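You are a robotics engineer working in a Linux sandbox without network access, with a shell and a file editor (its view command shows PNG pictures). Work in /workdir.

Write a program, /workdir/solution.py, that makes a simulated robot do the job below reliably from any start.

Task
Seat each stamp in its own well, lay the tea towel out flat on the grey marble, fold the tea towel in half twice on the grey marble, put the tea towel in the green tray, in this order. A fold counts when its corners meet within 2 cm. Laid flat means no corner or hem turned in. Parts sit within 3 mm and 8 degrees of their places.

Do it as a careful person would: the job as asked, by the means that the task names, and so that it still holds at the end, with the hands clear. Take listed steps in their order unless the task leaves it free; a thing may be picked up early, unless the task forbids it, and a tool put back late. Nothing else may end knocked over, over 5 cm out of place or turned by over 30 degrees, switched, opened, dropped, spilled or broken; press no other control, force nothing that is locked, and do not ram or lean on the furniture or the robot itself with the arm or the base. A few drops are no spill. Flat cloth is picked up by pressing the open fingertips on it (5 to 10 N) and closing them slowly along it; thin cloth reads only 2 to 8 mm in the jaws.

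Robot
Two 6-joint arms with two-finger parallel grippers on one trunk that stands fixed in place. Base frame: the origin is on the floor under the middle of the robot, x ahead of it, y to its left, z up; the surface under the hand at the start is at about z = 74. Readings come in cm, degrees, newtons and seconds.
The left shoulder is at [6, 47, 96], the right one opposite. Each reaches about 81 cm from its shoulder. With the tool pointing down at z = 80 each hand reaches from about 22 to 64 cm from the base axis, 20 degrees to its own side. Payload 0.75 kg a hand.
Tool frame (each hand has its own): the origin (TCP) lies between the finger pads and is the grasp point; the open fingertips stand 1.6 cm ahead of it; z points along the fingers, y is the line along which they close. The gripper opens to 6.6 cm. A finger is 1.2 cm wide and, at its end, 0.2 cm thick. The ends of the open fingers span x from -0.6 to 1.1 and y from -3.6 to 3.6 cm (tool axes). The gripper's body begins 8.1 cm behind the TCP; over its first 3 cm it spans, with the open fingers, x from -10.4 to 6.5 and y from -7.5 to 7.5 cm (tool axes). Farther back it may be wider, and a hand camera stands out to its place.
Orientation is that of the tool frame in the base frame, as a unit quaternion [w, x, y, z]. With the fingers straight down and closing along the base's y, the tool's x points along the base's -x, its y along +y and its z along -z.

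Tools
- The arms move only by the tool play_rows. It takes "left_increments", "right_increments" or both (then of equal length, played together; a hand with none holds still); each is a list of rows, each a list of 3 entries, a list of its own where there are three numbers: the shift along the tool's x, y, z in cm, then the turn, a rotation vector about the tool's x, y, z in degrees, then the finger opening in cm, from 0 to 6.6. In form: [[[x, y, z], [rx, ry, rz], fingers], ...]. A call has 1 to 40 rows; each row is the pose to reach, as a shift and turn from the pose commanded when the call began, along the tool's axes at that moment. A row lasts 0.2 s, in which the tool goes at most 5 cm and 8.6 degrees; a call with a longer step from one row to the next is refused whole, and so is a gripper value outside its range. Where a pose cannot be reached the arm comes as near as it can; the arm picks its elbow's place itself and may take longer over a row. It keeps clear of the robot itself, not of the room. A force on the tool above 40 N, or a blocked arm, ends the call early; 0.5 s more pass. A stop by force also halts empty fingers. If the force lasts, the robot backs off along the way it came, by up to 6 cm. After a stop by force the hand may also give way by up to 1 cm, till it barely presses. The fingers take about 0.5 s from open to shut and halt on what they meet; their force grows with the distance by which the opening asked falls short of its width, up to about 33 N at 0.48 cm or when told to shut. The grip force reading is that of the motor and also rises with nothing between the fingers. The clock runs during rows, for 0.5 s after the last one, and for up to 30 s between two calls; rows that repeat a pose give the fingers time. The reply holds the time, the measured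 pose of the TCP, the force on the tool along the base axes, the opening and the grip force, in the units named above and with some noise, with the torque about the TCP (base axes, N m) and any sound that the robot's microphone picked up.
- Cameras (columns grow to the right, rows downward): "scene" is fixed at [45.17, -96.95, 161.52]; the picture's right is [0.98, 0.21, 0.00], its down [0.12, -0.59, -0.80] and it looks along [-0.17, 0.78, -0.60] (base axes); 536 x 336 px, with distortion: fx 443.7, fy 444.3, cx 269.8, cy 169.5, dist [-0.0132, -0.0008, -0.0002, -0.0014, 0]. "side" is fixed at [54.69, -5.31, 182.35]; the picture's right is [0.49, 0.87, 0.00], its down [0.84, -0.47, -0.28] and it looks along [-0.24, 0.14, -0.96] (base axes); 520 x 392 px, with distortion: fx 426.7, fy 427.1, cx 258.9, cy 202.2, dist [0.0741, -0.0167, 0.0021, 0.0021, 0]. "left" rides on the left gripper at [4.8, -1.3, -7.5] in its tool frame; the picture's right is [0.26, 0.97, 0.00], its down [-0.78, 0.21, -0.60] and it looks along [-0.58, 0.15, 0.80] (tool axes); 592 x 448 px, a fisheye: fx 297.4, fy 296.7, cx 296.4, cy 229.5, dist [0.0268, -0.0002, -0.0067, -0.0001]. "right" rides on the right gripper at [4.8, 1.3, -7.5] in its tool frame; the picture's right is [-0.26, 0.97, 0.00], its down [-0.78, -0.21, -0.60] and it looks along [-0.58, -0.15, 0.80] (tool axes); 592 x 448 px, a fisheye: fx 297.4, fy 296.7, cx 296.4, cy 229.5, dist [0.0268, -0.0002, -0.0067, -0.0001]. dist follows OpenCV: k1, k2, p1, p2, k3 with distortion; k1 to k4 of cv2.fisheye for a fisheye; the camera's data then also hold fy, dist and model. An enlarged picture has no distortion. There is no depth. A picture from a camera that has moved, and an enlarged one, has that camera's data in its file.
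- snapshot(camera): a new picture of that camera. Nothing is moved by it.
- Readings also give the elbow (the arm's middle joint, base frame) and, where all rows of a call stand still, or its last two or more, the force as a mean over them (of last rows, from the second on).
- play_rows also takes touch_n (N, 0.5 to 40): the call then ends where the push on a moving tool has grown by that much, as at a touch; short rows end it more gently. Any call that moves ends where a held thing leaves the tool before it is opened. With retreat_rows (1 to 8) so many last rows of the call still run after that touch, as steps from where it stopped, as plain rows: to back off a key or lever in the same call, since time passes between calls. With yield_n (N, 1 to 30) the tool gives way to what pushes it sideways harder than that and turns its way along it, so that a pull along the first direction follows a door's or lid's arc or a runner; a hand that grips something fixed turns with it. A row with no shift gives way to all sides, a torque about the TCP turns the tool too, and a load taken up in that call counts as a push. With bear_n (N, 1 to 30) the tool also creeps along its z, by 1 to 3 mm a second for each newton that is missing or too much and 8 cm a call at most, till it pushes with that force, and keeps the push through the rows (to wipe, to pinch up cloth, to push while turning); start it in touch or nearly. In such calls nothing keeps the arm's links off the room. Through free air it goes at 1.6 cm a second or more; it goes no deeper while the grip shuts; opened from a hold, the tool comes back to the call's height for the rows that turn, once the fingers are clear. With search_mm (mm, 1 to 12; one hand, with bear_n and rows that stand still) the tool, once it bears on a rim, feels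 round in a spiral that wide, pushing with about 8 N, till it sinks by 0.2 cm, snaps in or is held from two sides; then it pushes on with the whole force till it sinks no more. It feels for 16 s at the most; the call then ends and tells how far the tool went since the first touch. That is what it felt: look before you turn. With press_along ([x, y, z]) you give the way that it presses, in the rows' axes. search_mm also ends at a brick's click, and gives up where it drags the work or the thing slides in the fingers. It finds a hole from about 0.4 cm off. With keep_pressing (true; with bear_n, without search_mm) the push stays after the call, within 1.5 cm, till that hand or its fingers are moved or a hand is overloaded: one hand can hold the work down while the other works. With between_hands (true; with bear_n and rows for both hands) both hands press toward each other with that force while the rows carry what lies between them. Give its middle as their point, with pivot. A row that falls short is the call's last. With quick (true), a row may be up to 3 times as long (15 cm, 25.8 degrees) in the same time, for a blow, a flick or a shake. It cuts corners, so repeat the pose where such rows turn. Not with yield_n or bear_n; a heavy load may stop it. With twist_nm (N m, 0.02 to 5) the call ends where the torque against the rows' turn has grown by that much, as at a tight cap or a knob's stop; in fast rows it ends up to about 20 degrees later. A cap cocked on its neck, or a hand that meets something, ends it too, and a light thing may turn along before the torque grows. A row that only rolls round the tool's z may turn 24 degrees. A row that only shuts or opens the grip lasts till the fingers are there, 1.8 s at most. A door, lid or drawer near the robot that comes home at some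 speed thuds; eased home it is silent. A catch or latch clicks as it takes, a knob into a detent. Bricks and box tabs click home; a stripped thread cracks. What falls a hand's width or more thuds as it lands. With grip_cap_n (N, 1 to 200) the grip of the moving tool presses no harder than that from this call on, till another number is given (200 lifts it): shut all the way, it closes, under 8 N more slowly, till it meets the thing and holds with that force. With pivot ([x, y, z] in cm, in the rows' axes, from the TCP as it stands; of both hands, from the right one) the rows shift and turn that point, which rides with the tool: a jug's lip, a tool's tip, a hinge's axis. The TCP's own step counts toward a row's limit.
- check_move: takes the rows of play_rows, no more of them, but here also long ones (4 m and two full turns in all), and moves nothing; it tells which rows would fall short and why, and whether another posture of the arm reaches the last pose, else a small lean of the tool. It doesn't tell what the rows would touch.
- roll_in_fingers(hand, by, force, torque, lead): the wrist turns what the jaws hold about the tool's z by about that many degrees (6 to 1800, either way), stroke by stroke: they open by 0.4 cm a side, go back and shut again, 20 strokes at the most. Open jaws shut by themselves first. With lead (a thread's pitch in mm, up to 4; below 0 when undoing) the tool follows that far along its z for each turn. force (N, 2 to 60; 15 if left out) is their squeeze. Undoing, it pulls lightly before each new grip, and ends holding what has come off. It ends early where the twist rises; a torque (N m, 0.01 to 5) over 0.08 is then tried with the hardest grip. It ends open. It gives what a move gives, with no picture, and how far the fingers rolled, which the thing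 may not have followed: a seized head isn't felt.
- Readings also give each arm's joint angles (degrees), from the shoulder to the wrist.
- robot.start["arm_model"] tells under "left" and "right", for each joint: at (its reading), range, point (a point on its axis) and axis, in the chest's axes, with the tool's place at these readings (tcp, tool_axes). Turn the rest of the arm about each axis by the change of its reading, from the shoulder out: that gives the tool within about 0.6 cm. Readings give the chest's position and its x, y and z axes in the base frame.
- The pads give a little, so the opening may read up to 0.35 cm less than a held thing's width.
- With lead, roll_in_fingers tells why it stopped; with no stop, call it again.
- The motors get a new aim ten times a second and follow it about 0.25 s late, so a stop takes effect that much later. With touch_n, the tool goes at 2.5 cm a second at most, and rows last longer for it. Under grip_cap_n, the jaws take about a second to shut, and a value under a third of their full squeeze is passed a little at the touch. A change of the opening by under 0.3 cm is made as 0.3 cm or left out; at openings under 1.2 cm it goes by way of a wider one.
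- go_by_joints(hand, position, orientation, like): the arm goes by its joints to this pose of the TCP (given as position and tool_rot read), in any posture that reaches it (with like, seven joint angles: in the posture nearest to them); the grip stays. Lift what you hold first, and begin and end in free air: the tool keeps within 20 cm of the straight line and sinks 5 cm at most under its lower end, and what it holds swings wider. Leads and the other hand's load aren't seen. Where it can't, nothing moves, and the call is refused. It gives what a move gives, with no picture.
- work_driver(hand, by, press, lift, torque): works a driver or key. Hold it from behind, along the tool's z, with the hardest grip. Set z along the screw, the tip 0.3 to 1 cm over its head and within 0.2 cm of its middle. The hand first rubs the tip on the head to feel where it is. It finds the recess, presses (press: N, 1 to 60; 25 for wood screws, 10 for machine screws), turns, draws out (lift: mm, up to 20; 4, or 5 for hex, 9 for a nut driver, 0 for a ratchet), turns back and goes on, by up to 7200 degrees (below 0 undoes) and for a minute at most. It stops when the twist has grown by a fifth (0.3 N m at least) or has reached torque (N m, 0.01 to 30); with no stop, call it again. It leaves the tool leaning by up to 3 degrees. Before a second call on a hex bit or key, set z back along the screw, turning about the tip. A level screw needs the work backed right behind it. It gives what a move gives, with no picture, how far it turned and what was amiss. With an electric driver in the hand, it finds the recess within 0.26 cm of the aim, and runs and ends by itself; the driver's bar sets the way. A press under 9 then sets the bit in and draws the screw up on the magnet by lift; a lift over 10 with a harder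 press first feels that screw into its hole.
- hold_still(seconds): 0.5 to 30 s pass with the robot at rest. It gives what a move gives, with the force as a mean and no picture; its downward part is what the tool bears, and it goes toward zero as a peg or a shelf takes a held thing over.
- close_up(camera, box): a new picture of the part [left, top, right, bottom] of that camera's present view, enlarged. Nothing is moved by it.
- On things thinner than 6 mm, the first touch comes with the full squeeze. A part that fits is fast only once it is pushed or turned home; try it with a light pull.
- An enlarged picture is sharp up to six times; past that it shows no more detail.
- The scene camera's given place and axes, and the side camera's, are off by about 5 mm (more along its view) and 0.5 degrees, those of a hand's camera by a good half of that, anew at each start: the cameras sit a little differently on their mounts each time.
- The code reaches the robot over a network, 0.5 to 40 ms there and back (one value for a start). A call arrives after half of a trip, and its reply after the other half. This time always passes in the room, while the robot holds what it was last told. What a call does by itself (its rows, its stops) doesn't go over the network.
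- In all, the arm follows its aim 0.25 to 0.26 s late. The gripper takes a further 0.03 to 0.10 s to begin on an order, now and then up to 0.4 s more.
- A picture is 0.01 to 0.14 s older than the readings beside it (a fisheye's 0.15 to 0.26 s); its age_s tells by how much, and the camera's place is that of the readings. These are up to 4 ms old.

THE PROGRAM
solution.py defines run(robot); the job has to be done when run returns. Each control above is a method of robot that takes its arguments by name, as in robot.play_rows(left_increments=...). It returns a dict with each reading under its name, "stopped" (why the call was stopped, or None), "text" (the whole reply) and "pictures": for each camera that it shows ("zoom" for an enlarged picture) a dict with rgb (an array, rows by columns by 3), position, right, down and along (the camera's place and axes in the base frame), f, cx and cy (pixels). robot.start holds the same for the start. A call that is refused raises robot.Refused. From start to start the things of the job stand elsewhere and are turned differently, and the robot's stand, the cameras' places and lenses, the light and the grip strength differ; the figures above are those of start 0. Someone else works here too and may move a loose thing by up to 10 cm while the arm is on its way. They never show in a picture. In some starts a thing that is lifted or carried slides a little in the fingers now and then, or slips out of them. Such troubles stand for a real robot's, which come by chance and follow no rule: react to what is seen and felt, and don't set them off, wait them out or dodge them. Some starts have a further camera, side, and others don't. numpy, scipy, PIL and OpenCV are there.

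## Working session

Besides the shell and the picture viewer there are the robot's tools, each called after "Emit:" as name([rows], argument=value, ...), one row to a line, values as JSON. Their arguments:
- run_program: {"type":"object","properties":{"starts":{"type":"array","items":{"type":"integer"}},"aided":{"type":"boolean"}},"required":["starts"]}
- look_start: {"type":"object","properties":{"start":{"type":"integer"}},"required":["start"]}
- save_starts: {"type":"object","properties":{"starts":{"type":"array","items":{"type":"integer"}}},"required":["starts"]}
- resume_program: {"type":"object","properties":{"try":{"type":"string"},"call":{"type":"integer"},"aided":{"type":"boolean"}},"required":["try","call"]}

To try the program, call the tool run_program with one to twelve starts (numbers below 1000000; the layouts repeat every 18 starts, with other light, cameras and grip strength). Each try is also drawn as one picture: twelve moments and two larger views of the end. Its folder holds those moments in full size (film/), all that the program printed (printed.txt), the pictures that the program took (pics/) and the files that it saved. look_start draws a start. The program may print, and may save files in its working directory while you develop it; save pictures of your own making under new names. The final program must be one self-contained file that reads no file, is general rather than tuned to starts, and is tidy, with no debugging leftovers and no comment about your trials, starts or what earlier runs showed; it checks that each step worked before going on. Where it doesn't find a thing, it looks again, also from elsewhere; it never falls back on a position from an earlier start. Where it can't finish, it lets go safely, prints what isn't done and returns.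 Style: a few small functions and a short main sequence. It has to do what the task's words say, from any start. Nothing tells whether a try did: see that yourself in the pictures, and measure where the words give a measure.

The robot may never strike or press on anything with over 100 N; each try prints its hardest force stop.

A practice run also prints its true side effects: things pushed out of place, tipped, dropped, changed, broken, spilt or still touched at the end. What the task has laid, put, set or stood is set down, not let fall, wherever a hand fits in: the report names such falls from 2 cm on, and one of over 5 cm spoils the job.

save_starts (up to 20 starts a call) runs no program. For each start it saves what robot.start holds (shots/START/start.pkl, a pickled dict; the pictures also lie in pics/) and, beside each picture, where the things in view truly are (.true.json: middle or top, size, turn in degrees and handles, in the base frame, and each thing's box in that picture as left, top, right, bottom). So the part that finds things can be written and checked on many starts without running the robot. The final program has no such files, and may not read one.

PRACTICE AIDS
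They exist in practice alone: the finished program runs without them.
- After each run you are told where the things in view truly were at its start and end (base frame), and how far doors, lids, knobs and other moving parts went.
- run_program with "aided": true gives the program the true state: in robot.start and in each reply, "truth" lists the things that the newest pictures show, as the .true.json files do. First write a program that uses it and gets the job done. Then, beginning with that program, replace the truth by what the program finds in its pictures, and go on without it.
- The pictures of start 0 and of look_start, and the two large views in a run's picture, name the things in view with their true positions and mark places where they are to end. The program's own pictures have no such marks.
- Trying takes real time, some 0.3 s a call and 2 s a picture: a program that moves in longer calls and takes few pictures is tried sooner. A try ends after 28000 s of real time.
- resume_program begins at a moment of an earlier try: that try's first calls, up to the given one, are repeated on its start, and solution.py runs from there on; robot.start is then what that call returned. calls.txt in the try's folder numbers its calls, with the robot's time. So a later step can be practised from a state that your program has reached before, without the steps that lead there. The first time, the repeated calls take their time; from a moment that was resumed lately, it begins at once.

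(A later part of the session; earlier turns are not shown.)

```bash
cd /workdir; wc -l dev/src/*.py; cat dev/src/a_core.py
```

```text
  427 dev/src/a_core.py
  154 dev/src/b_stampsee.py
  214 dev/src/c_stamps.py
  147 dev/src/d_clothsee.py
  418 dev/src/e_cloth.py
  195 dev/src/f_fold.py
 1555 total
"""Seat the biscuit stamps, then spread, fold and put away the tea towel.

Lengths are in cm, angles in degrees, and places in the robot's base frame.
"""
import itertools
from collections import namedtuple

import cv2
import numpy as np
from scipy import ndimage
from scipy.optimize import least_squares, minimize
from scipy.spatial.transform import Rotation as Rot

TABLE = 74.0
HANDS = ("left", "right")
OTHER = {"left": "right", "right": "left"}
SIGN = {"left": -1, "right": 1}
SHOULDER = {"left": np.array([6.0, 47, 96]), "right": np.array([6.0, -47, 96])}
UPPER_ARM, FOREARM, HAND, CRANK = 30.58, 30.0, 19.97, 11.25
LIMITS = np.array([[-175, 175], [-104, 70], [CRANK + 26, 178], [-175, 175], [-105, 126], [-175, 175]])
FINGERTIP = 1.65
OPEN = 6.6


class Trouble(Exception):
    """A step did not work out."""


# ---------------------------------------------------------------- geometry

def vec(*values):
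    return np.array(values, float)


def unit(v):
    return np.asarray(v, float) / max(np.linalg.norm(v), 1e-9)


def norm(v):
    return np.linalg.norm(v, axis=-1)


def wrap(angle, period=360):
    return (angle + period / 2) % period - period / 2


def bearing(v):
    return np.degrees(np.arctan2(v[1], v[0]))


def way(angle):
    return vec(np.cos(np.radians(angle)), np.sin(np.radians(angle)))


def at(point, z):
    return vec(point[0], point[1], z)


def rz(angle):
    return Rot.from_rotvec([0, 0, np.radians(angle)])


def ry(angle):
    return Rot.from_rotvec([0, np.radians(angle), 0])


def tool(yaw, lean=0, toward=None):
    """Fingers down with the camera looking along yaw, then tipped by lean to point toward a bearing."""
    toward = yaw if toward is None else toward
    return rz(toward) * ry(-lean) * rz(yaw - toward) * ry(180)


def heading(hand, point):
    return bearing(np.asarray(point)[:2] - SHOULDER[hand][:2])


def forward(hand, q):
    """Pose of the tool for six joint angles."""
    s = SIGN[hand]
    base = rz(s * q[0])
    fore = base * ry(q[1] + q[2])
    turn = fore * rz(s * q[3]) * ry(q[4]) * rz(s * q[5])
    elbow = SHOULDER[hand] + (base * ry(q[1] + CRANK)).apply([0, 0, UPPER_ARM])
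    return elbow + fore.apply([0, 0, FOREARM]) + turn.apply([0, 0, HAND]), turn


def inverse(hand, point, turn, near=None):
    """Joint angles for a pose of the tool, with the wrist as near to a given posture as it can be."""
    s = SIGN[hand]
    wrist = point - turn.apply([0, 0, HAND]) - SHOULDER[hand]
    span, swing = norm(wrist), bearing(wrist)
    tip = np.degrees(np.arctan2(norm(wrist[:2]), wrist[2]))
    inner, outer = (np.degrees(np.arccos(np.clip((a * a + span * span - b * b) / (2 * a * span), -1, 1)))
                    for a, b in ((UPPER_ARM, FOREARM), (FOREARM, UPPER_ARM)))
    rest = (rz(swing) * ry(tip + outer)).inv() * turn
    along = rest.apply([0, 0, 1])
    roll, bend = bearing(along), np.degrees(np.arccos(np.clip(along[2], -1, 1)))
    postures = []
    for r, b in ((roll, bend), (wrap(roll + 180), -bend)):
        spin = bearing(((rz(r) * ry(b)).inv() * rest).apply([1, 0, 0]))
        postures.append(vec(s * swing, tip - inner - CRANK, inner + outer + CRANK, s * r, b, s * spin))
    return min(postures, key=lambda q: abs(q[3]) if near is None else np.abs(q - near)[3:].sum())


def room(hand, point, turn):
    """How many degrees the tightest joint has left at this pose."""
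    q = inverse(hand, point, turn)
    return min((q - LIMITS[:, 0]).min(), (LIMITS[:, 1] - q).min())


def upright(hand, point, yaw=None, least=0):
    """The most upright turn of the tool with which the hand reaches the point."""
    toward = heading(hand, point)
    turns = [tool(toward if yaw is None else yaw, lean, toward) for lean in np.arange(least, 120, 2)]
    return next((turn for turn in turns if room(hand, point, turn) >= 5), turns[0])


def droop(q, sense):
    """How far short of their commands friction and weight leave joints that last moved in this sense."""
    levers = np.sin(np.radians([q[1] + CRANK, q[1] + q[2], q[1] + q[2] + q[4]]))
    rising = vec(-0.16, 0.7 * levers[0] - 0.2, -0.15, -0.06, -0.15, -0.22)
    falling = vec(0.16, 0.25 + levers @ [1.65, 1.2, 0.3], 0.75, 0.06, 0.3, 0.22)
    return (rising + falling + sense * (rising - falling)) / 2


# ---------------------------------------------------------------- the robot

class Arms:
    """The robot, driven by the true poses of its tools rather than by the motors' readings."""

    def __init__(self, robot):
        self.robot, self.read = robot, dict(robot.start)
        self.error = {h: np.zeros(12) for h in HANDS}
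        self.grip = {h: OPEN for h in HANDS}
        self.sense = {h: np.zeros(6) for h in HANDS}
        self.sent, self.aim, self.moving = {}, {}, False
        for hand in HANDS:
            self.forget_aim(hand)

    def motor_pose(self, hand):
        w, x, y, z = self.read[hand + "_tool_rot"]
        return vec(*self.read[hand + "_position"]), Rot.from_quat([x, y, z, w])

    def motor_joints(self, hand):
        return inverse(hand, *self.motor_pose(hand), np.delete(self.read[hand + "_joint angles"], 2))

    def joints(self, hand):
        return self.motor_joints(hand) + self.error[hand][:6]

    def pose(self, hand):
        return forward(hand, self.joints(hand))

    def goal(self, hand):
        return forward(hand, self.aim[hand])

    def gap(self, hand):
        return self.read[hand + "_finger_gap"]

    def forget_aim(self, hand):
        """The robot has dropped its command for the place where the hand now is."""
        self.sent[hand], self.aim[hand] = self.motor_joints(hand), self.joints(hand)

    def recover_aim(self, hand):
        """Tell the robot's present command from where the hand hangs after a move through free air."""
        self.aim[hand] = self.joints(hand)
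        self.sent[hand] = self.motor_joints(hand) - droop(self.aim[hand], self.sense[hand])

    def call(self, control, **arguments):
        reply = getattr(self.robot, control)(**arguments)
        self.read.update(reply)
        self.moving = control != "hold_still"
        return reply

    def wait(self, seconds=0.5):
        self.call("hold_still", seconds=seconds)

    def command(self, hand, q, before):
        """Motor angles that bring the joints from before to q."""
        change = q - before
        self.sense[hand] = np.where(np.abs(change) > 0.02, np.sign(change), self.sense[hand])
        return q - self.error[hand][:6] - droop(q, self.sense[hand])

    def send(self, rows, **options):
        """Play rows of motor angles and opening. False if the robot stopped early."""
        table = {h: np.vstack([np.r_[self.sent[h], self.grip[h]], rows[h]]) for h in rows}
        parts, pace = 1, 3 if options.get("quick") else 1
        for hand, t in table.items():
            poses = [forward(hand, q) for q in t]
            steps = [max(norm(b[0] - a[0]) / 4.4, np.degrees((a[1].inv() * b[1]).magnitude()) / 7.6) for a, b in zip(poses, poses[1:])]
            parts = np.maximum(parts, np.maximum(steps, np.abs(np.diff(t, axis=0)).max(1) / 15) / pace)
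        ticks = np.r_[0, np.cumsum(np.ceil(parts))]
        for first in np.arange(0, ticks[-1], 40):
            now = np.arange(first + 1, min(first + 40, ticks[-1]) + 1)
            increments = {}
            for hand, t in table.items():
                origin, axes = forward(hand, self.sent[hand])
                increments[hand + "_increments"] = played = []
                for row in np.transpose([np.interp(now, ticks, column) for column in t.T]):
                    point, turn = forward(hand, row)
                    played.append([axes.inv().apply(point - origin).tolist(),
                                   np.degrees((axes.inv() * turn).as_rotvec()).tolist(), float(np.clip(row[6], 0, OPEN))])
                self.sent[hand], self.grip[hand] = row[:6], row[6]
            reply = self.call("play_rows", **increments, **options)
            cut = bool(reply["stopped"]) or "out of reach" in reply["text"]
            if cut or "bear_n" in options:
                for hand in rows:
                    self.forget_aim(hand)
            if cut:
                return False
        return True

    def follow(self, paths, step=2.5, **options):
        """Take the hands together along straight lines through (point, turn, opening); None keeps a value."""
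        last = {h: (*self.goal(h), self.grip[h]) for h in paths}
        rows = {h: [] for h in paths}
        for stage in zip(*paths.values()):
            ends = {h: [old if new is None else new for new, old in zip(stop, last[h])] for h, stop in zip(paths, stage)}
            swings = {h: (last[h][1].inv() * ends[h][1]).as_rotvec() for h in paths}
            count = int(np.ceil(max(max(norm(ends[h][0] - last[h][0]) / step, np.degrees(norm(swings[h])) / max(7, 1.6 * step), 0.5)
                                    for h in paths)))
            for hand, share in itertools.product(paths, np.arange(1, count + 1) / count):
                (p0, turn, g0), (p1, _, g1) = last[hand], ends[hand]
                q = inverse(hand, p0 + share * (p1 - p0), turn * Rot.from_rotvec(share * swings[hand]), self.aim[hand])
                rows[hand].append(np.r_[self.command(hand, q, self.aim[hand]), g0 + share * (g1 - g0)])
                self.aim[hand] = q
            last = ends
        return self.send(rows, **options)

    def move(self, hand, point=None, turn=None, grip=None, **options):
        return self.follow({hand: [(point, turn, grip)]}, **options)

    def shift(self, hand, by, **options):
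        return self.move(hand, self.goal(hand)[0] + by, **options)

    def fingers(self, hand, *openings, **options):
        return self.send({hand: [np.r_[self.sent[hand], g] for g in openings]}, **options)

    def jump(self, hand, point, turn):
        """Go through free air by the joints, which also changes the arm's posture where needed."""
        q = inverse(hand, point, turn)
        motors = self.command(hand, q, self.joints(hand))
        position, axes = forward(hand, motors)
        try:
            reply = self.call("go_by_joints", hand=hand, position=position.tolist(),
                              orientation=np.roll(axes.as_quat(), 1).tolist(), like=np.insert(motors, 2, 0).tolist())
        except self.robot.Refused:
            return self.move(hand, point, turn)
        self.sent[hand], self.aim[hand] = motors, q
        if reply["stopped"]:
            self.forget_aim(hand)
        return not reply["stopped"]

    def sink(self, hand, point, give=0.55):
        """Go down to a point in stages. False if the hand is held up on the way."""
        start = self.goal(hand)[0]
        stages = max(1, int(np.ceil(norm(point - start) / 1.8)))
        for share in np.arange(1, stages + 1) / stages:
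            if not self.move(hand, start + share * (point - start), step=0.7) or self.pose(hand)[0][2] > self.goal(hand)[0][2] + give:
                return False
        return True

    def lower_onto(self, hand, point, turn, within=0.05, tries=3):
        """Come down to a point from just above it, anew and corrected until the hand is really there."""
        aim, back = point, at(0.6 * way(heading(hand, point) + 135), 1.6)
        for _ in range(tries):
            if not self.follow({hand: [(aim + back, turn, None), (aim + back / 3, None, None), (aim, None, None)]}, step=0.9):
                return False
            miss = point - self.pose(hand)[0]
            if norm(miss * [1, 1, 0.2]) < within:
                break
            aim = aim + 0.8 * miss
        return True

    def park(self, hand):
        point = vec(26, -58 * SIGN[hand], 104)
        self.jump(hand, point, upright(hand, point))

    def look(self, hand, around=None):
        """A picture from a hand's camera, with its true place; enlarged to the given points, if any."""
        if self.moving:
            self.wait()
        if around is None:
            picture = self.robot.snapshot(camera=hand)["pictures"][hand]
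        else:
            spots = project(self.camera(hand), around)
            size = vec(*self.robot.start["pictures"][hand]["rgb"].shape[1::-1])
            box = np.r_[np.clip(spots.min(0), 0, size - 40), np.clip(spots.max(0), 40, size)]
            picture = self.robot.close_up(camera=hand, box=box.tolist())["pictures"]["zoom"]
        return corrected(dict(picture, rgb=brightened(picture["rgb"])), hand, self.motor_joints(hand), self.error[hand])

    def camera(self, hand):
        """Where the hand's camera now is, without taking a picture."""
        first = Arms(self.robot).motor_pose(hand)
        picture = carried(self.robot.start["pictures"][hand], first, self.motor_pose(hand))
        return corrected(picture, hand, self.motor_joints(hand), self.error[hand])


# ---------------------------------------------------------------- cameras

def brightened(rgb):
    """The picture as it is, or smoothed and scaled up if the camera gave it far too little light."""
    level = np.percentile(rgb, 75)
    return rgb if level > 70 else np.uint8(np.minimum(cv2.GaussianBlur(np.float32(rgb), (0, 0), 1) * 160 / max(level, 1), 255))


def carried(camera, old, new):
    """The camera after the frame that it rides on has gone from one pose to another."""
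    turn = new[1] * old[1].inv()
    axes = {name: turn.apply(vec(*camera[name])) for name in ("right", "down", "along")}
    return dict(camera, position=new[0] + turn.apply(camera["position"] - old[0]), **axes)


def corrected(camera, hand, q, error):
    """A hand camera's true place, given the errors of the six joints and of its mount."""
    point, turn = forward(hand, q + error[:6])
    true = point + turn.apply(error[6:9]), turn * Rot.from_rotvec(np.radians(error[9:]))
    return carried(camera, forward(hand, q), true)


def project(camera, points):
    """Pixels at which points show."""
    offset = np.asarray(points, float) - camera["position"]
    x, y, z = (offset @ camera[name] for name in ("right", "down", "along"))
    k = camera.get("dist")
    if camera.get("model") == "fisheye":
        r = np.hypot(x, y) + 1e-9
        t = np.minimum(np.arctan2(r, z), 1.4)
        bent = t * np.polyval([*k[::-1], 1], t * t) / r
        u, v = x * bent, y * bent
    else:
        u, v = x / np.maximum(z, 1e-3), y / np.maximum(z, 1e-3)
        if k is not None:
            r2 = np.minimum(u * u + v * v, 1)
            g = np.polyval([k[4], k[1], k[0], 1], r2)
            u, v = u * g + 2 * k[2] * u * v + k[3] * (r2 + 2 * u * u), v * g + k[2] * (r2 + 2 * v * v) + 2 * k[3] * u * v
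    return np.stack([camera["f"] * u + camera["cx"], camera.get("fy", camera["f"]) * v + camera["cy"]], -1)


def grid(low, high, z, scale):
    """Points of a level plane: rows run along x and columns along y, scale to the cm."""
    x, y = np.meshgrid(np.arange(low[0], high[0], 1 / scale), np.arange(low[1], high[1], 1 / scale), indexing="ij")
    return np.dstack([x, y, np.full_like(x, z)])


def redraw(camera, points):
    """The colours that the picture shows at a grid of points; black outside of it."""
    spots = project(camera, points).astype(np.float32)
    return cv2.remap(np.asarray(camera["rgb"]), spots[..., 0], spots[..., 1], cv2.INTER_LINEAR)


def blueness(rgb):
    return np.log((rgb[..., 2] + 8.0) / (rgb[..., 0] + 8.0))


# ---------------------------------------------------------------- calibration

CALIBRATION_VIEWS = [(32, 4, 93, 0, 0), (42, 10, 94, 85, 0), (50, 5, 96, 0, 30),
                     (44, 9, 90, -85, 10), (36, 12, 101, 40, 0), (46, 0, 92, -40, 20)]


def table_marks(picture):
    """Distinct spots in the grain of the worktop: their places and their looks."""
    centre = picture["position"]
    points = grid(centre - 30, centre + 30, TABLE, 8)
    rgb = redraw(picture, points)
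    grey = np.log(rgb.mean(2, dtype=np.float32) + 10)
    grain = np.uint8(np.clip(128 + 700 * (cv2.GaussianBlur(grey, (0, 0), 1) - cv2.GaussianBlur(grey, (0, 0), 10)), 0, 255))
    plain = (rgb.min(2) > 40) & (np.abs(blueness(rgb)) < 0.7) & (norm((points - centre)[..., :2]) < 1.7 * (centre[2] - TABLE))
    sift = cv2.SIFT_create(1500, contrastThreshold=0.015)
    found = sift.detect(grain, cv2.erode(np.uint8(plain), np.ones((13, 13))))
    marks, looks = sift.compute(grain, [cv2.KeyPoint(*spot, size, 0, 0, octave)
                                        for spot, size, octave in {(m.pt, m.size, m.octave) for m in found}])
    return points[0, 0] + np.reshape([[m.pt[1] / 8, m.pt[0] / 8, 0] for m in marks], (-1, 3)), looks


def same_marks(first, second):
    """Places of the marks that two pictures share."""
    (here, a), (there, b) = first, second
    if min(len(here), len(there)) < 5:
        return here[:0], there[:0]
    unlike = (a * a).sum(1)[:, None] + (b * b).sum(1) - 2 * a @ b.T
    unlike[norm(here[:, None] - there) > 7] = 1e9
    best, two = unlike.argmin(1), np.partition(unlike, 1, axis=1)
    sure = (two[:, 0] < 0.55 * two[:, 1]) & (two[:, 1] < 1e9) & (unlike.argmin(0)[best] == np.arange(len(best)))
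    return here[sure], there[best[sure]]


def fit_errors(views):
    """Joint and mount errors of both arms that make all views agree, and how many marks then do."""
    pairs = [(i, j, *same_marks(views[i][3], views[j][3])) for i, j in itertools.combinations(range(len(views)), 2)]
    spread = np.tile([1.5, 1, 1, 4, 2, 4] + [0.3] * 6, 2)

    def misses(errors):
        seen = [(picture, corrected(picture, hand, q, errors.reshape(2, 12)[HANDS.index(hand)])) for hand, q, picture, _ in views]
        turns = [np.linalg.solve(*([c["right"], c["down"], c["along"]] for c in pair)) for pair in seen]

        def on_table(i, marks):
            rays, eye = (marks - seen[i][0]["position"]) @ turns[i], seen[i][1]["position"]
            return eye[:2] + rays[:, :2] * (TABLE - eye[2]) / rays[:, 2:]
        return np.vstack([on_table(i, a) - on_table(j, b) for i, j, a, b in pairs])

    errors = np.zeros(24)
    for tolerance in (3, 1.5, 0.7, 0.3, 0.15, 0.1, 0.1):
        trust = 1 / np.sqrt(1 + (norm(misses(errors)) / tolerance) ** 2)[:, None]
        errors = least_squares(lambda e: np.r_[(trust * misses(e)).ravel(), 0.3 * e / spread], errors, max_nfev=3).x
    return errors.reshape(2, 12), int((norm(misses(errors)) < 0.25).sum())


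def calibrate(arms):
    """Learn how the tools truly stand, from views of the worktop in varied postures."""
    views = []
    arms.park("right")
    for extra in (0, 8):
        for hand in HANDS:
            for x, y, z, spin, lean in CALIBRATION_VIEWS:
                point = vec(x, -SIGN[hand] * (y + extra) + 8, z + extra / 2)
                arms.jump(hand, point, upright(hand, point, heading(hand, point) + spin, lean))
                picture = arms.look(hand)
                views.append((hand, arms.motor_joints(hand), picture, table_marks(picture)))
            arms.park(hand)
        errors, agreeing = fit_errors(views)
        if agreeing > 300:
            arms.error = dict(zip(HANDS, errors))
            for hand in HANDS:
                arms.aim[hand] = arms.joints(hand)
            return [corrected(picture, hand, q, arms.error[hand]) for hand, q, picture, _ in views]
    raise Trouble("the hand cameras could not be calibrated")
```

```bash
cd /workdir; cat dev/src/e_cloth.py
```

```text
# ---------------------------------------------------------------- handling cloth

TIPS = vec(0.25, 0, FINGERTIP)
INWARD = {"left": -90, "right": 90}
INSET = 1.2
OVER_BODY = 11
BLUE_LENGTH = LENGTH - WHITE_STRIPE
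SPAN = BLUE_LENGTH - 2 * INSET


def box(middle, half):
    return np.array([at(middle + np.multiply(half, signs), TABLE) for signs in itertools.product((-1, 0, 1), repeat=2)])


def out_of_view(arms, hand, pose, points):
    """By how many pixels points would lie outside of the picture or behind the fingertips, with the tool at this pose."""
    camera = carried(arms.camera(hand), arms.pose(hand), pose)
    tips = project(camera, pose[0] + pose[1].apply([[1.1, -3.3, FINGERTIP], [1.1, 3.3, FINGERTIP]]))
    spots = project(camera, points)
    return max(0, -3 * spots.min(), (spots[:, 1] - np.polyval(np.polyfit(*tips.T, 1), spots[:, 0])).max())


def overlook(arms, hand, points, yaw=0):
    """A picture of these points, from as low and as nearly overhead as will show them best."""
    centre, yaw, views = points.mean(0)[:2], yaw + 15 * SIGN[hand], []
    for height, back in itertools.product(range(87, 130, 5), range(-2, 24, 3)):
        place = at(centre - back * way(yaw) - max(height - 93, 0) / 2.5 * way(heading(hand, centre)), height)
        turn = upright(hand, place, yaw)
        if room(hand, place, turn) >= 5 and place[0] > 10:
            views.append((out_of_view(arms, hand, (place, turn), points), place, turn))
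            if views[-1][0] == 0:
                break
    if not views:
        raise Trouble("there is no place to look from")
    arms.fingers(hand, OPEN)
    arms.jump(hand, *min(views, key=lambda view: view[0])[1:])
    return arms.look(hand, points)


def find_tray(arms, near):
    for offset in ((0, 0), (0, 0), (0, 14), (0, -16), (0, -32)):
        seen = see_tray(overlook(arms, "left", box(near + offset, TRAY / 2 + 3), -90))
        if seen and np.abs(seen[1] - TRAY).max() < 1.5:
            return seen[0], seen[2]
        near = seen[0] if seen else near
    raise Trouble("the green tray was not found")


class Site:
    """Where the marble and the tray are, and the stretch of marble that the tray leaves free."""

    def __init__(self, arms):
        arms.park("right")
        sightings = []
        for y in (15, 30, 0, -15):
            sightings.append(see_marble(overlook(arms, "left", box(vec(41, y), MARBLE / 2 + 2))))
            self.marble, contrast = max(sightings, key=lambda seen: seen[1])
            if contrast > 0.12:
                break
        self.tray, self.tray_turn = find_tray(arms, self.marble + [0, 32])
        self.edge = self.marble[0] - MARBLE[0] / 2 - 2
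        self.low = self.marble[1] - MARBLE[1] / 2
        rim = placed(box(vec(0, 0), TRAY / 2 - [1, 0]), np.r_[self.tray, 0, self.tray_turn, 0, 0])[:, 1].min()
        self.middle = min(self.low + LENGTH / 2 + 1.3, (self.low + rim) / 2)

    def off_tray(self, places):
        """How far outside of the tray's rim places are."""
        return (np.abs((places - self.tray) @ np.transpose([way(self.tray_turn), way(self.tray_turn + 90)])) - TRAY / 2).max(-1)

    def is_open(self, spot):
        """Whether the fingers can come down on the worktop here."""
        return spot[0] > self.edge + 5.6 and spot[1] > self.low + 0.3 and self.off_tray(spot) > 1


def survey(arms, site, beyond=0.5):
    """The towel as it lies on the marble, and up to some cm beyond that on the board."""
    if not holds_cloth(arms, "right"):
        arms.park("right")
    pictures = [overlook(arms, "left", box(site.marble + [side * 10.5, -beyond / 2], (10.5, (MARBLE[1] + beyond) / 2 + 1))) for side in (-1, 1)]
    return Towel(pictures, site.marble - MARBLE / 2 - [6, beyond], site.marble + MARBLE / 2 + 6)


def tips_at(hand, point, yaw=None, lean=0):
    """The stop of a path that has the fingertips at a point."""
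    turn = upright(hand, point + [0, 0, FINGERTIP], yaw, lean)
    return point - turn.apply(TIPS), turn, None


def tips_of(pose):
    return pose[0] + pose[1].apply(TIPS)


def yaw_of(turn):
    """The yaw that a tool would have if it were set upright."""
    x, y, _, _ = turn.as_quat()
    return wrap(2 * np.degrees(np.arctan2(-x, y)))


def lean_of(arms, hand):
    return np.degrees(np.arccos(min(-arms.goal(hand)[1].apply([0, 0, 1])[2], 1)))


def carry(arms, paths, step=2.0, **options):
    """Follow paths with cloth in the hands."""
    if not arms.follow(paths, step, **options):
        raise Trouble("the arms were held up")
    if not all(holds_cloth(arms, hand) for hand in paths):
        raise Trouble("the towel slipped out of the fingers")


def holds_cloth(arms, hand):
    return arms.grip[hand] == 0 and arms.gap(hand) > 0.07


def pinch_turn(hand, spot, yaw, towards, least=0, most=40):
    """The most upright turn, leaning toward one of these bearings, with which the fingertips reach a spot."""
    turns = (tool(yaw, lean, toward) for lean in np.arange(least, most + 1, 2) for toward in towards)
    return next((turn for turn in turns if room(hand, at(spot, TABLE) - turn.apply(TIPS), turn) >= 4), None)


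def press_level(arms, hand, width, press, wait):
    """Bear down with the open fingers, and roll the hand until their tips stand equally low."""
    arms.fingers(hand, *[width] * wait, **press)
    for _ in range(3):
        point, turn = arms.motor_pose(hand)
        tilt = arms.pose(hand)[1].apply([0, 1, 0])[2] - np.radians(ROLL[0]) * SIGN[hand]
        if abs(tilt) < 0.003:
            break
        q = inverse(hand, point, turn * Rot.from_rotvec([tilt, 0, 0]), arms.sent[hand])
        arms.send({hand: [np.r_[q, width]] * 2}, **press)


def pinch(arms, hand, spot, turn, width, force=6, astride=0):
    """Press the open fingertips on the cloth and close them along it. Unless they are to stand astride something
    so many cm high, they come down shut and open at the bottom, which pushes overhanging folds aside."""
    point = at(spot - 0.3 * way(heading(hand, spot)), TABLE + 0.6 + astride) - turn.apply(TIPS)
    over = point + [0, 0, 5]
    high = at(over, max(arms.goal(hand)[0][2], over[2]))
    coming = turn if room(hand, high, turn) >= 3 else upright(hand, high, yaw_of(turn))
    arms.follow({hand: [(high, coming, width if astride else 0.6), (over, turn, None)]})
    if not arms.sink(hand, point, 1.3 + astride):
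        raise Trouble("the fingers met something beside the towel")
    arms.fingers(hand, width, width)
    press = dict(bear_n=force, press_along=turn.inv().apply([0, 0, -1]).tolist())
    press_level(arms, hand, width, press, 5 + round(4 * astride))
    for _ in range(3):
        if arms.fingers(hand, arms.gap(hand) * 2 / 3, arms.gap(hand) / 3, 0, 0, **press):
            break
    arms.grip[hand] = 0


def lift(arms, hand, by=3):
    """Raise the pinched cloth a little. False if the hand comes up empty."""
    arms.shift(hand, vec(0, 0, by), step=1)
    for either in HANDS:
        arms.recover_aim(either)
    return holds_cloth(arms, hand)


def let_go(arms, *hands, ahead=(0, 0)):
    """Open the fingers and draw them off the cloth, over the edge that they held."""
    def stop(hand, by, lean):
        return tips_at(hand, tips_of(arms.goal(hand)) + by, yaw_of(arms.goal(hand)[1]), lean)[:2]
    arms.follow({hand: [(None, None, 2.0)] * 3 + [(*stop(hand, at(ahead, 1.2), lean_of(arms, hand)), None)] for hand in hands}, step=0.8)
    arms.follow({hand: [(*stop(hand, vec(0, -3 * SIGN[hand], 8), 10), OPEN)] for hand in hands})


def set_down(arms, site):
    """Lower whatever the hands still hold onto the marble, and open them."""
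    holding = [hand for hand in HANDS if holds_cloth(arms, hand)]
    for hand in HANDS:
        if hand not in holding:
            arms.follow({hand: [(None, None, 3.0), (at(arms.goal(hand)[0], max(arms.goal(hand)[0][2], 88)), None, OPEN)]})
            arms.park(hand)
    if holding:
        places = {"left": vec(38, site.middle + 8), "right": vec(34, site.low + 10)}
        arms.follow({hand: [tips_at(hand, at(places[hand], z), INWARD[hand]) for z in (100, TABLE + 5)] for hand in holding})
        let_go(arms, *holding)


# ---------------------------------------------------------------- spreading the towel

def long_hem_grip(corner, width):
    """Spot and yaw for fingers that close across the long hem at a corner."""
    return corner.place + INSET * corner.along + (width / 2 - 0.5) * corner.across, bearing(corner.along)


def short_hem_grip(corner, width):
    """The same across the short hem, which needs only a narrow strip to lie free."""
    return corner.place + (width / 2 - 0.7) * corner.along + 0.95 * corner.across, bearing(corner.across) - 10


def reach_for(site, hand, spot, yaw):
    """Spot and turn for a pinch; None if that is out of reach."""
    yaw = heading(hand, spot) + np.clip(wrap(yaw - heading(hand, spot)), -167, 167)
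    turn = pinch_turn(hand, spot, yaw, [yaw, yaw + 180])
    return (spot, turn) if turn is not None and site.is_open(spot) else None


def take_corner(arms, site, hand, near, reach, suits, grip=long_hem_grip):
    """Pick up the best corner that a close look shows within some cm of a place; gives it, or None."""
    for width in (3.4, 4.2, 5.0):
        for _ in range(3):
            picture = view_from_above(arms, hand, near, 89 + reach / 2, 0, box(near, reach + 6))
            corners = [c for c in Towel([picture], near - reach - 8, near + reach + 8).corners()
                       if c.score > 0.4 and norm(c.place - near) < reach and suits(c) and reach_for(site, hand, *grip(c, width))]
            if not corners:
                return None
            corner, centred = corners[0], norm(corners[0].place - near) < 4
            near, reach = corner.place, 5
            if centred:
                break
        pinch(arms, hand, *reach_for(site, hand, *grip(corner, width)), width, force=2 * width)
        if lift(arms, hand) and arms.gap(hand) > 0.16:
            return corner
        arms.fingers(hand, OPEN)
    return None


def take_first_corner(arms, site, towel):
    """Pick the towel up with the left hand by a corner from which the short hem runs to the left of the long one."""
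    def suits(corner):
        return corner.score > 0.5 and corner.sense > 0
    heaped = len(towel.places) < 0.35 * LENGTH * WIDTH * SCALE ** 2
    leads = [(1.1 if heaped else 0.6, towel.outline[site.off_tray(towel.outline).argmax()])]
    leads += [corner[:2] for corner in towel.corners() if suits(corner)]
    places = [place for _, place in sorted(leads, key=lambda lead: -lead[0]) if norm(place - SHOULDER["left"][:2]) < 70][:3]
    return any(take_corner(arms, site, "left", place, 7, suits, short_hem_grip) for place in places)


def take_fold(arms, site, towel, hand, nearness):
    """Pinch the heaped towel as near to something as the hand can."""
    inner = towel.points[cv2.erode(np.uint8(towel.shape), disc(2)) > 0][::7, :2]
    for spot in inner[np.argsort(nearness(inner))][:300]:
        grip = site.off_tray(spot) > 3 and reach_for(site, hand, spot, heading(hand, spot))
        if grip:
            arms.jump(hand, *tips_at(hand, at(spot, TABLE + 14))[:2])
            pinch(arms, hand, *grip, 5.5, force=10, astride=1.4)
            return lift(arms, hand)
    return False


def pull_off_tray(arms, site, towel):
    """Hold the tray down while the right hand draws the towel off its rim. False if that hand cannot get hold of it."""
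    arms.park("left")
    if not take_fold(arms, site, towel, "right", lambda places: norm(places - SHOULDER["right"][:2])):
        return False
    floor = at(site.tray - 3 * way(site.tray_turn + 90), TRAY_FLOOR)
    arms.fingers("left", 0)
    arms.jump("left", *tips_at("left", floor + [0, 0, 10])[:2])
    arms.follow({"left": [tips_at("left", floor + [0, 0, z]) for z in (2, 0.2)]}, step=1.2)
    arms.fingers("left", *[0] * 6, bear_n=12, keep_pressing=True)
    carry(arms, {"right": [tips_at("right", vec(site.edge + x, site.low + y, TABLE + 5)) for x, y in ((11, 5), (8, -14))]})
    arms.shift("left", vec(0, 0, 12))
    arms.park("left")
    carry(arms, {"right": [tips_at("right", vec(site.edge + x, site.low + y, TABLE + z)) for x, y, z in ((10, -4, 14), (18, 14, 12), (22, 9, 2))]})
    let_go(arms, "right")
    return True


def trail(arms, site, spin=-42):
    """The left hand lets the towel hang, and draws its lower end up over the worktop's edge; gives about where that end lies."""
    start = vec(site.edge - 2.5, np.clip(site.low + 3, -8, -2))
    here, turn = arms.goal("left")
    before = wrap(yaw_of(turn) - heading("left", here))

    def held(place, z, share=1):
        return tips_at("left", at(place, TABLE + z), heading("left", place) + before + share * (spin - before))
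    arms.park("right")
    rise = [held(here, z, 0) for z in (22, 40) if TABLE + z > here[2]]
    carry(arms, {"left": rise + [held(start + [out, 0], 54, share) for out, share in ((12, 0), (5, 0.5), (0, 1))]}, step=3)
    arms.wait(1)
    carry(arms, {"left": [held(start + offset, z) for offset, z in (((0, 0), 45), ((12, 5.6), 42), ((34.5, 28), 31))]})
    return start + [13, 10]


def shake_out(arms, site, towel):
    """Lift the heap straight up by any fold, and lay it down trailing, which brings out a corner."""
    if not take_fold(arms, site, towel, "left", site.off_tray):
        raise Trouble("the towel could not be picked up")
    trail(arms, site, 0)
    carry(arms, {"left": [tips_at("left", vec(48, site.middle + 6, TABLE + 4), INWARD["left"])]})
    let_go(arms, "left")


def take_tip(arms, site, near):
    """The right hand pinches the towel a little inside of the tip that trails farthest behind the left hand."""
    for width in (3.4, 4.4, 5.4):
        picture = view_from_above(arms, "right", near, 95, 0, box(near, 19))
        towel = Towel([picture], np.maximum(near - 21, [0, site.low - 0.5]), near + 21)
        near = towel.outline[norm(towel.outline - arms.goal("left")[0][:2]).argmax()]
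        inward = unit(towel.places[norm(towel.places - near) < 8].mean(0) - near)
        grips = (reach_for(site, "right", spot, heading("right", spot)) for spot in near + np.outer((4.6, 6, 7.5), inward))
        grip = next(filter(None, grips), None)
        if grip:
            pinch(arms, "right", *grip, width, force=2 * width, astride=0.3)
            if lift(arms, "right"):
                return
            arms.fingers("right", OPEN)
    raise Trouble("the trailing tip of the towel was not caught")


def stretch(arms, right, most, yaws):
    """Hang the towel between the hands and part them until it is taut; gives their distance then."""
    def apart(pose):
        return norm(tips_of(pose("left")) - tips_of(pose("right")))

    def halfway(hand):
        point, turn = arms.goal(hand)
        return tips_at(hand, at((point + ends[hand]) / 2, TABLE + 24), yaws[hand] + wrap(yaw_of(turn) - yaws[hand]) / 2)
    first = np.clip(apart(arms.pose) - 1, 26, most - 5)
    ends = {"right": right, "left": right + [0, first, 0]}
    carry(arms, {hand: [halfway(hand), tips_at(hand, ends[hand], yaws[hand])] for hand in HANDS})
    lags = []
    for span in np.linspace(first, most, int((most - first) / 1.4) + 2)[1:]:
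        carry(arms, {"left": [tips_at("left", right + [0, span, 0], yaws["left"])], "right": [(None, None, None)]})
        lags.append(span - apart(arms.pose))
        if lags[-1] > min(lags) + 0.8:
            break
    return apart(arms.pose)


def over_edge(depth, reach):
    """Distances from the worktop's edge, and heights, that draw cloth hanging so deep up over that edge."""
    return [(4, depth + 3), (-4, depth + 2), (-4, max(depth - 3.5, OVER_BODY)), (3, max(depth - 6, OVER_BODY)), (reach - 10, 4.4), (reach, 1.4)]


def carry_edge(arms, site, right, span, path, yaws, **options):
    """Take what is stretched between the hands along distances from the worktop's edge, heights and perhaps leans."""
    def stop(hand, x, z, lean=0):
        place = vec(site.edge + x, right + span * (hand == "left"))
        return tips_at(hand, at(place, TABLE + max(z, 3.6 * (site.off_tray(place) < 2))), yaws[hand], lean)
    carry(arms, {hand: [stop(hand, *stage) for stage in path] for hand in HANDS}, **options)


def take_long_edge(arms, site):
    """Lay the towel down double along a diagonal; the left hand keeps its corner, and the right takes the tip of the upper flap.
    False, with both hands empty, if that tip is not the other end of the long edge."""
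    def suits(corner):
        chord = kept - corner.place
        return corner.score > 0.55 and corner.sense < 0 and 36 < norm(chord) < 46 and corner.along @ unit(chord) > 0.8
    take_tip(arms, site, trail(arms, site))
    right, yaws = site.low + 3, {"left": -60, "right": 90}
    span = stretch(arms, vec(site.edge + 8, right, TABLE + 33), 45.5, yaws) - 0.6
    carry_edge(arms, site, right, span, over_edge(23.5, 33.5), yaws)
    let_go(arms, "right")
    kept = tips_of(arms.goal("left"))[:2]
    near = kept + 42 * way(-122)
    towel = Towel([overlook(arms, "right", box(near + [9, 6], 16), 30)], np.maximum(near - 12, [0, site.low - 0.5]), near + 28)
    tip = next(filter(suits, towel.corners()), None)
    on_top = tip and abs(towel.stripe_way(kept - [6, 24], tip.across, 5) @ tip.across) > 0.8
    if on_top and take_corner(arms, site, "right", tip.place, 5, suits):
        return True
    let_go(arms, "left")
    return False


def long_edge(site, towel):
    """Two corners with a whole long edge between them, if the hands can reach them."""
    corners = [corner for corner in towel.corners() if corner.score > 0.6]
    edges = []
    for left, right in itertools.permutations(corners, 2):
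        edge, chord = {"right": right, "left": left}, left.place - right.place
        if (abs(norm(chord) - BLUE_LENGTH) < 2.5 and chord[1] > 20 and min(right.along @ unit(chord), -left.along @ unit(chord)) > 0.9
                and right.sense != left.sense and all(reach_for(site, hand, *long_hem_grip(edge[hand], 3.4)) for hand in HANDS)):
            edges.append(edge)
    return max(edges, key=lambda edge: min(corner.score for corner in edge.values()), default=None)


def lay_flat(arms, site, outward, yaws):
    """Lay the towel down by the long edge that the hands hold, with the same face up as where they took it.
    Toward the robot that takes a brisk pull, so that the lower hem trails when it lands."""
    right = site.middle - LENGTH / 2 + INSET
    span = stretch(arms, vec(site.edge + (8 if outward else 30), right, TABLE + 33), SPAN + 0.3, yaws) - 0.6
    if outward:
        carry_edge(arms, site, right, span, over_edge(26.5, 35), yaws)
    else:
        carry_edge(arms, site, right + 1.1, span, [(41, 33, 52)], yaws, step=1.2)
        arms.wait(1.5)
        carry_edge(arms, site, right + 1.1, span, [(34.5, 30, 42), (28, 25.5, 32), (21, 18, 20), (14.5, 9.5, 8)], yaws, step=14, quick=True)
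        carry_edge(arms, site, right, span, [(7.9, 1.5)], yaws)
    let_go(arms, *HANDS, ahead=(2 if outward else -1.5, 0))


def open_further(arms, site, towel):
    """Do what brings the towel nearer to lying flat."""
    edge = long_edge(site, towel)
    if edge:
        if not all(take_corner(arms, site, hand, corner.place, 4, lambda seen: seen.sense == corner.sense) for hand, corner in edge.items()):
            raise Trouble("the corners of the towel were not caught")
        lay_flat(arms, site, edge["right"].sense > 0, INWARD)
    elif not take_first_corner(arms, site, towel):
        shake_out(arms, site, towel)
    elif take_long_edge(arms, site):
        lay_flat(arms, site, False, {"left": -10, "right": 90})


def spread(arms, site):
    """Lay the towel out flat; gives how it then lies."""
    for attempt in range(ROUNDS[0] + 1):
        towel = survey(arms, site)
        if towel.misfit(BLUE_LENGTH, WIDTH) < 1.5:
            return towel
        if attempt == ROUNDS[0]:
            raise Trouble("the towel could not be laid flat")
        try:
            if attempt > 0 or site.off_tray(towel.places).min() > -0.5 or not pull_off_tray(arms, site, towel):
                open_further(arms, site, towel)
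        except Trouble as trouble:
            print(f"{trouble}; starting anew")
            set_down(arms, site)


ROUNDS = [2]
FORCE = [7]
ROLL = [0]
BIAS = [0.1]
HOOK = [lambda tag: None]
```

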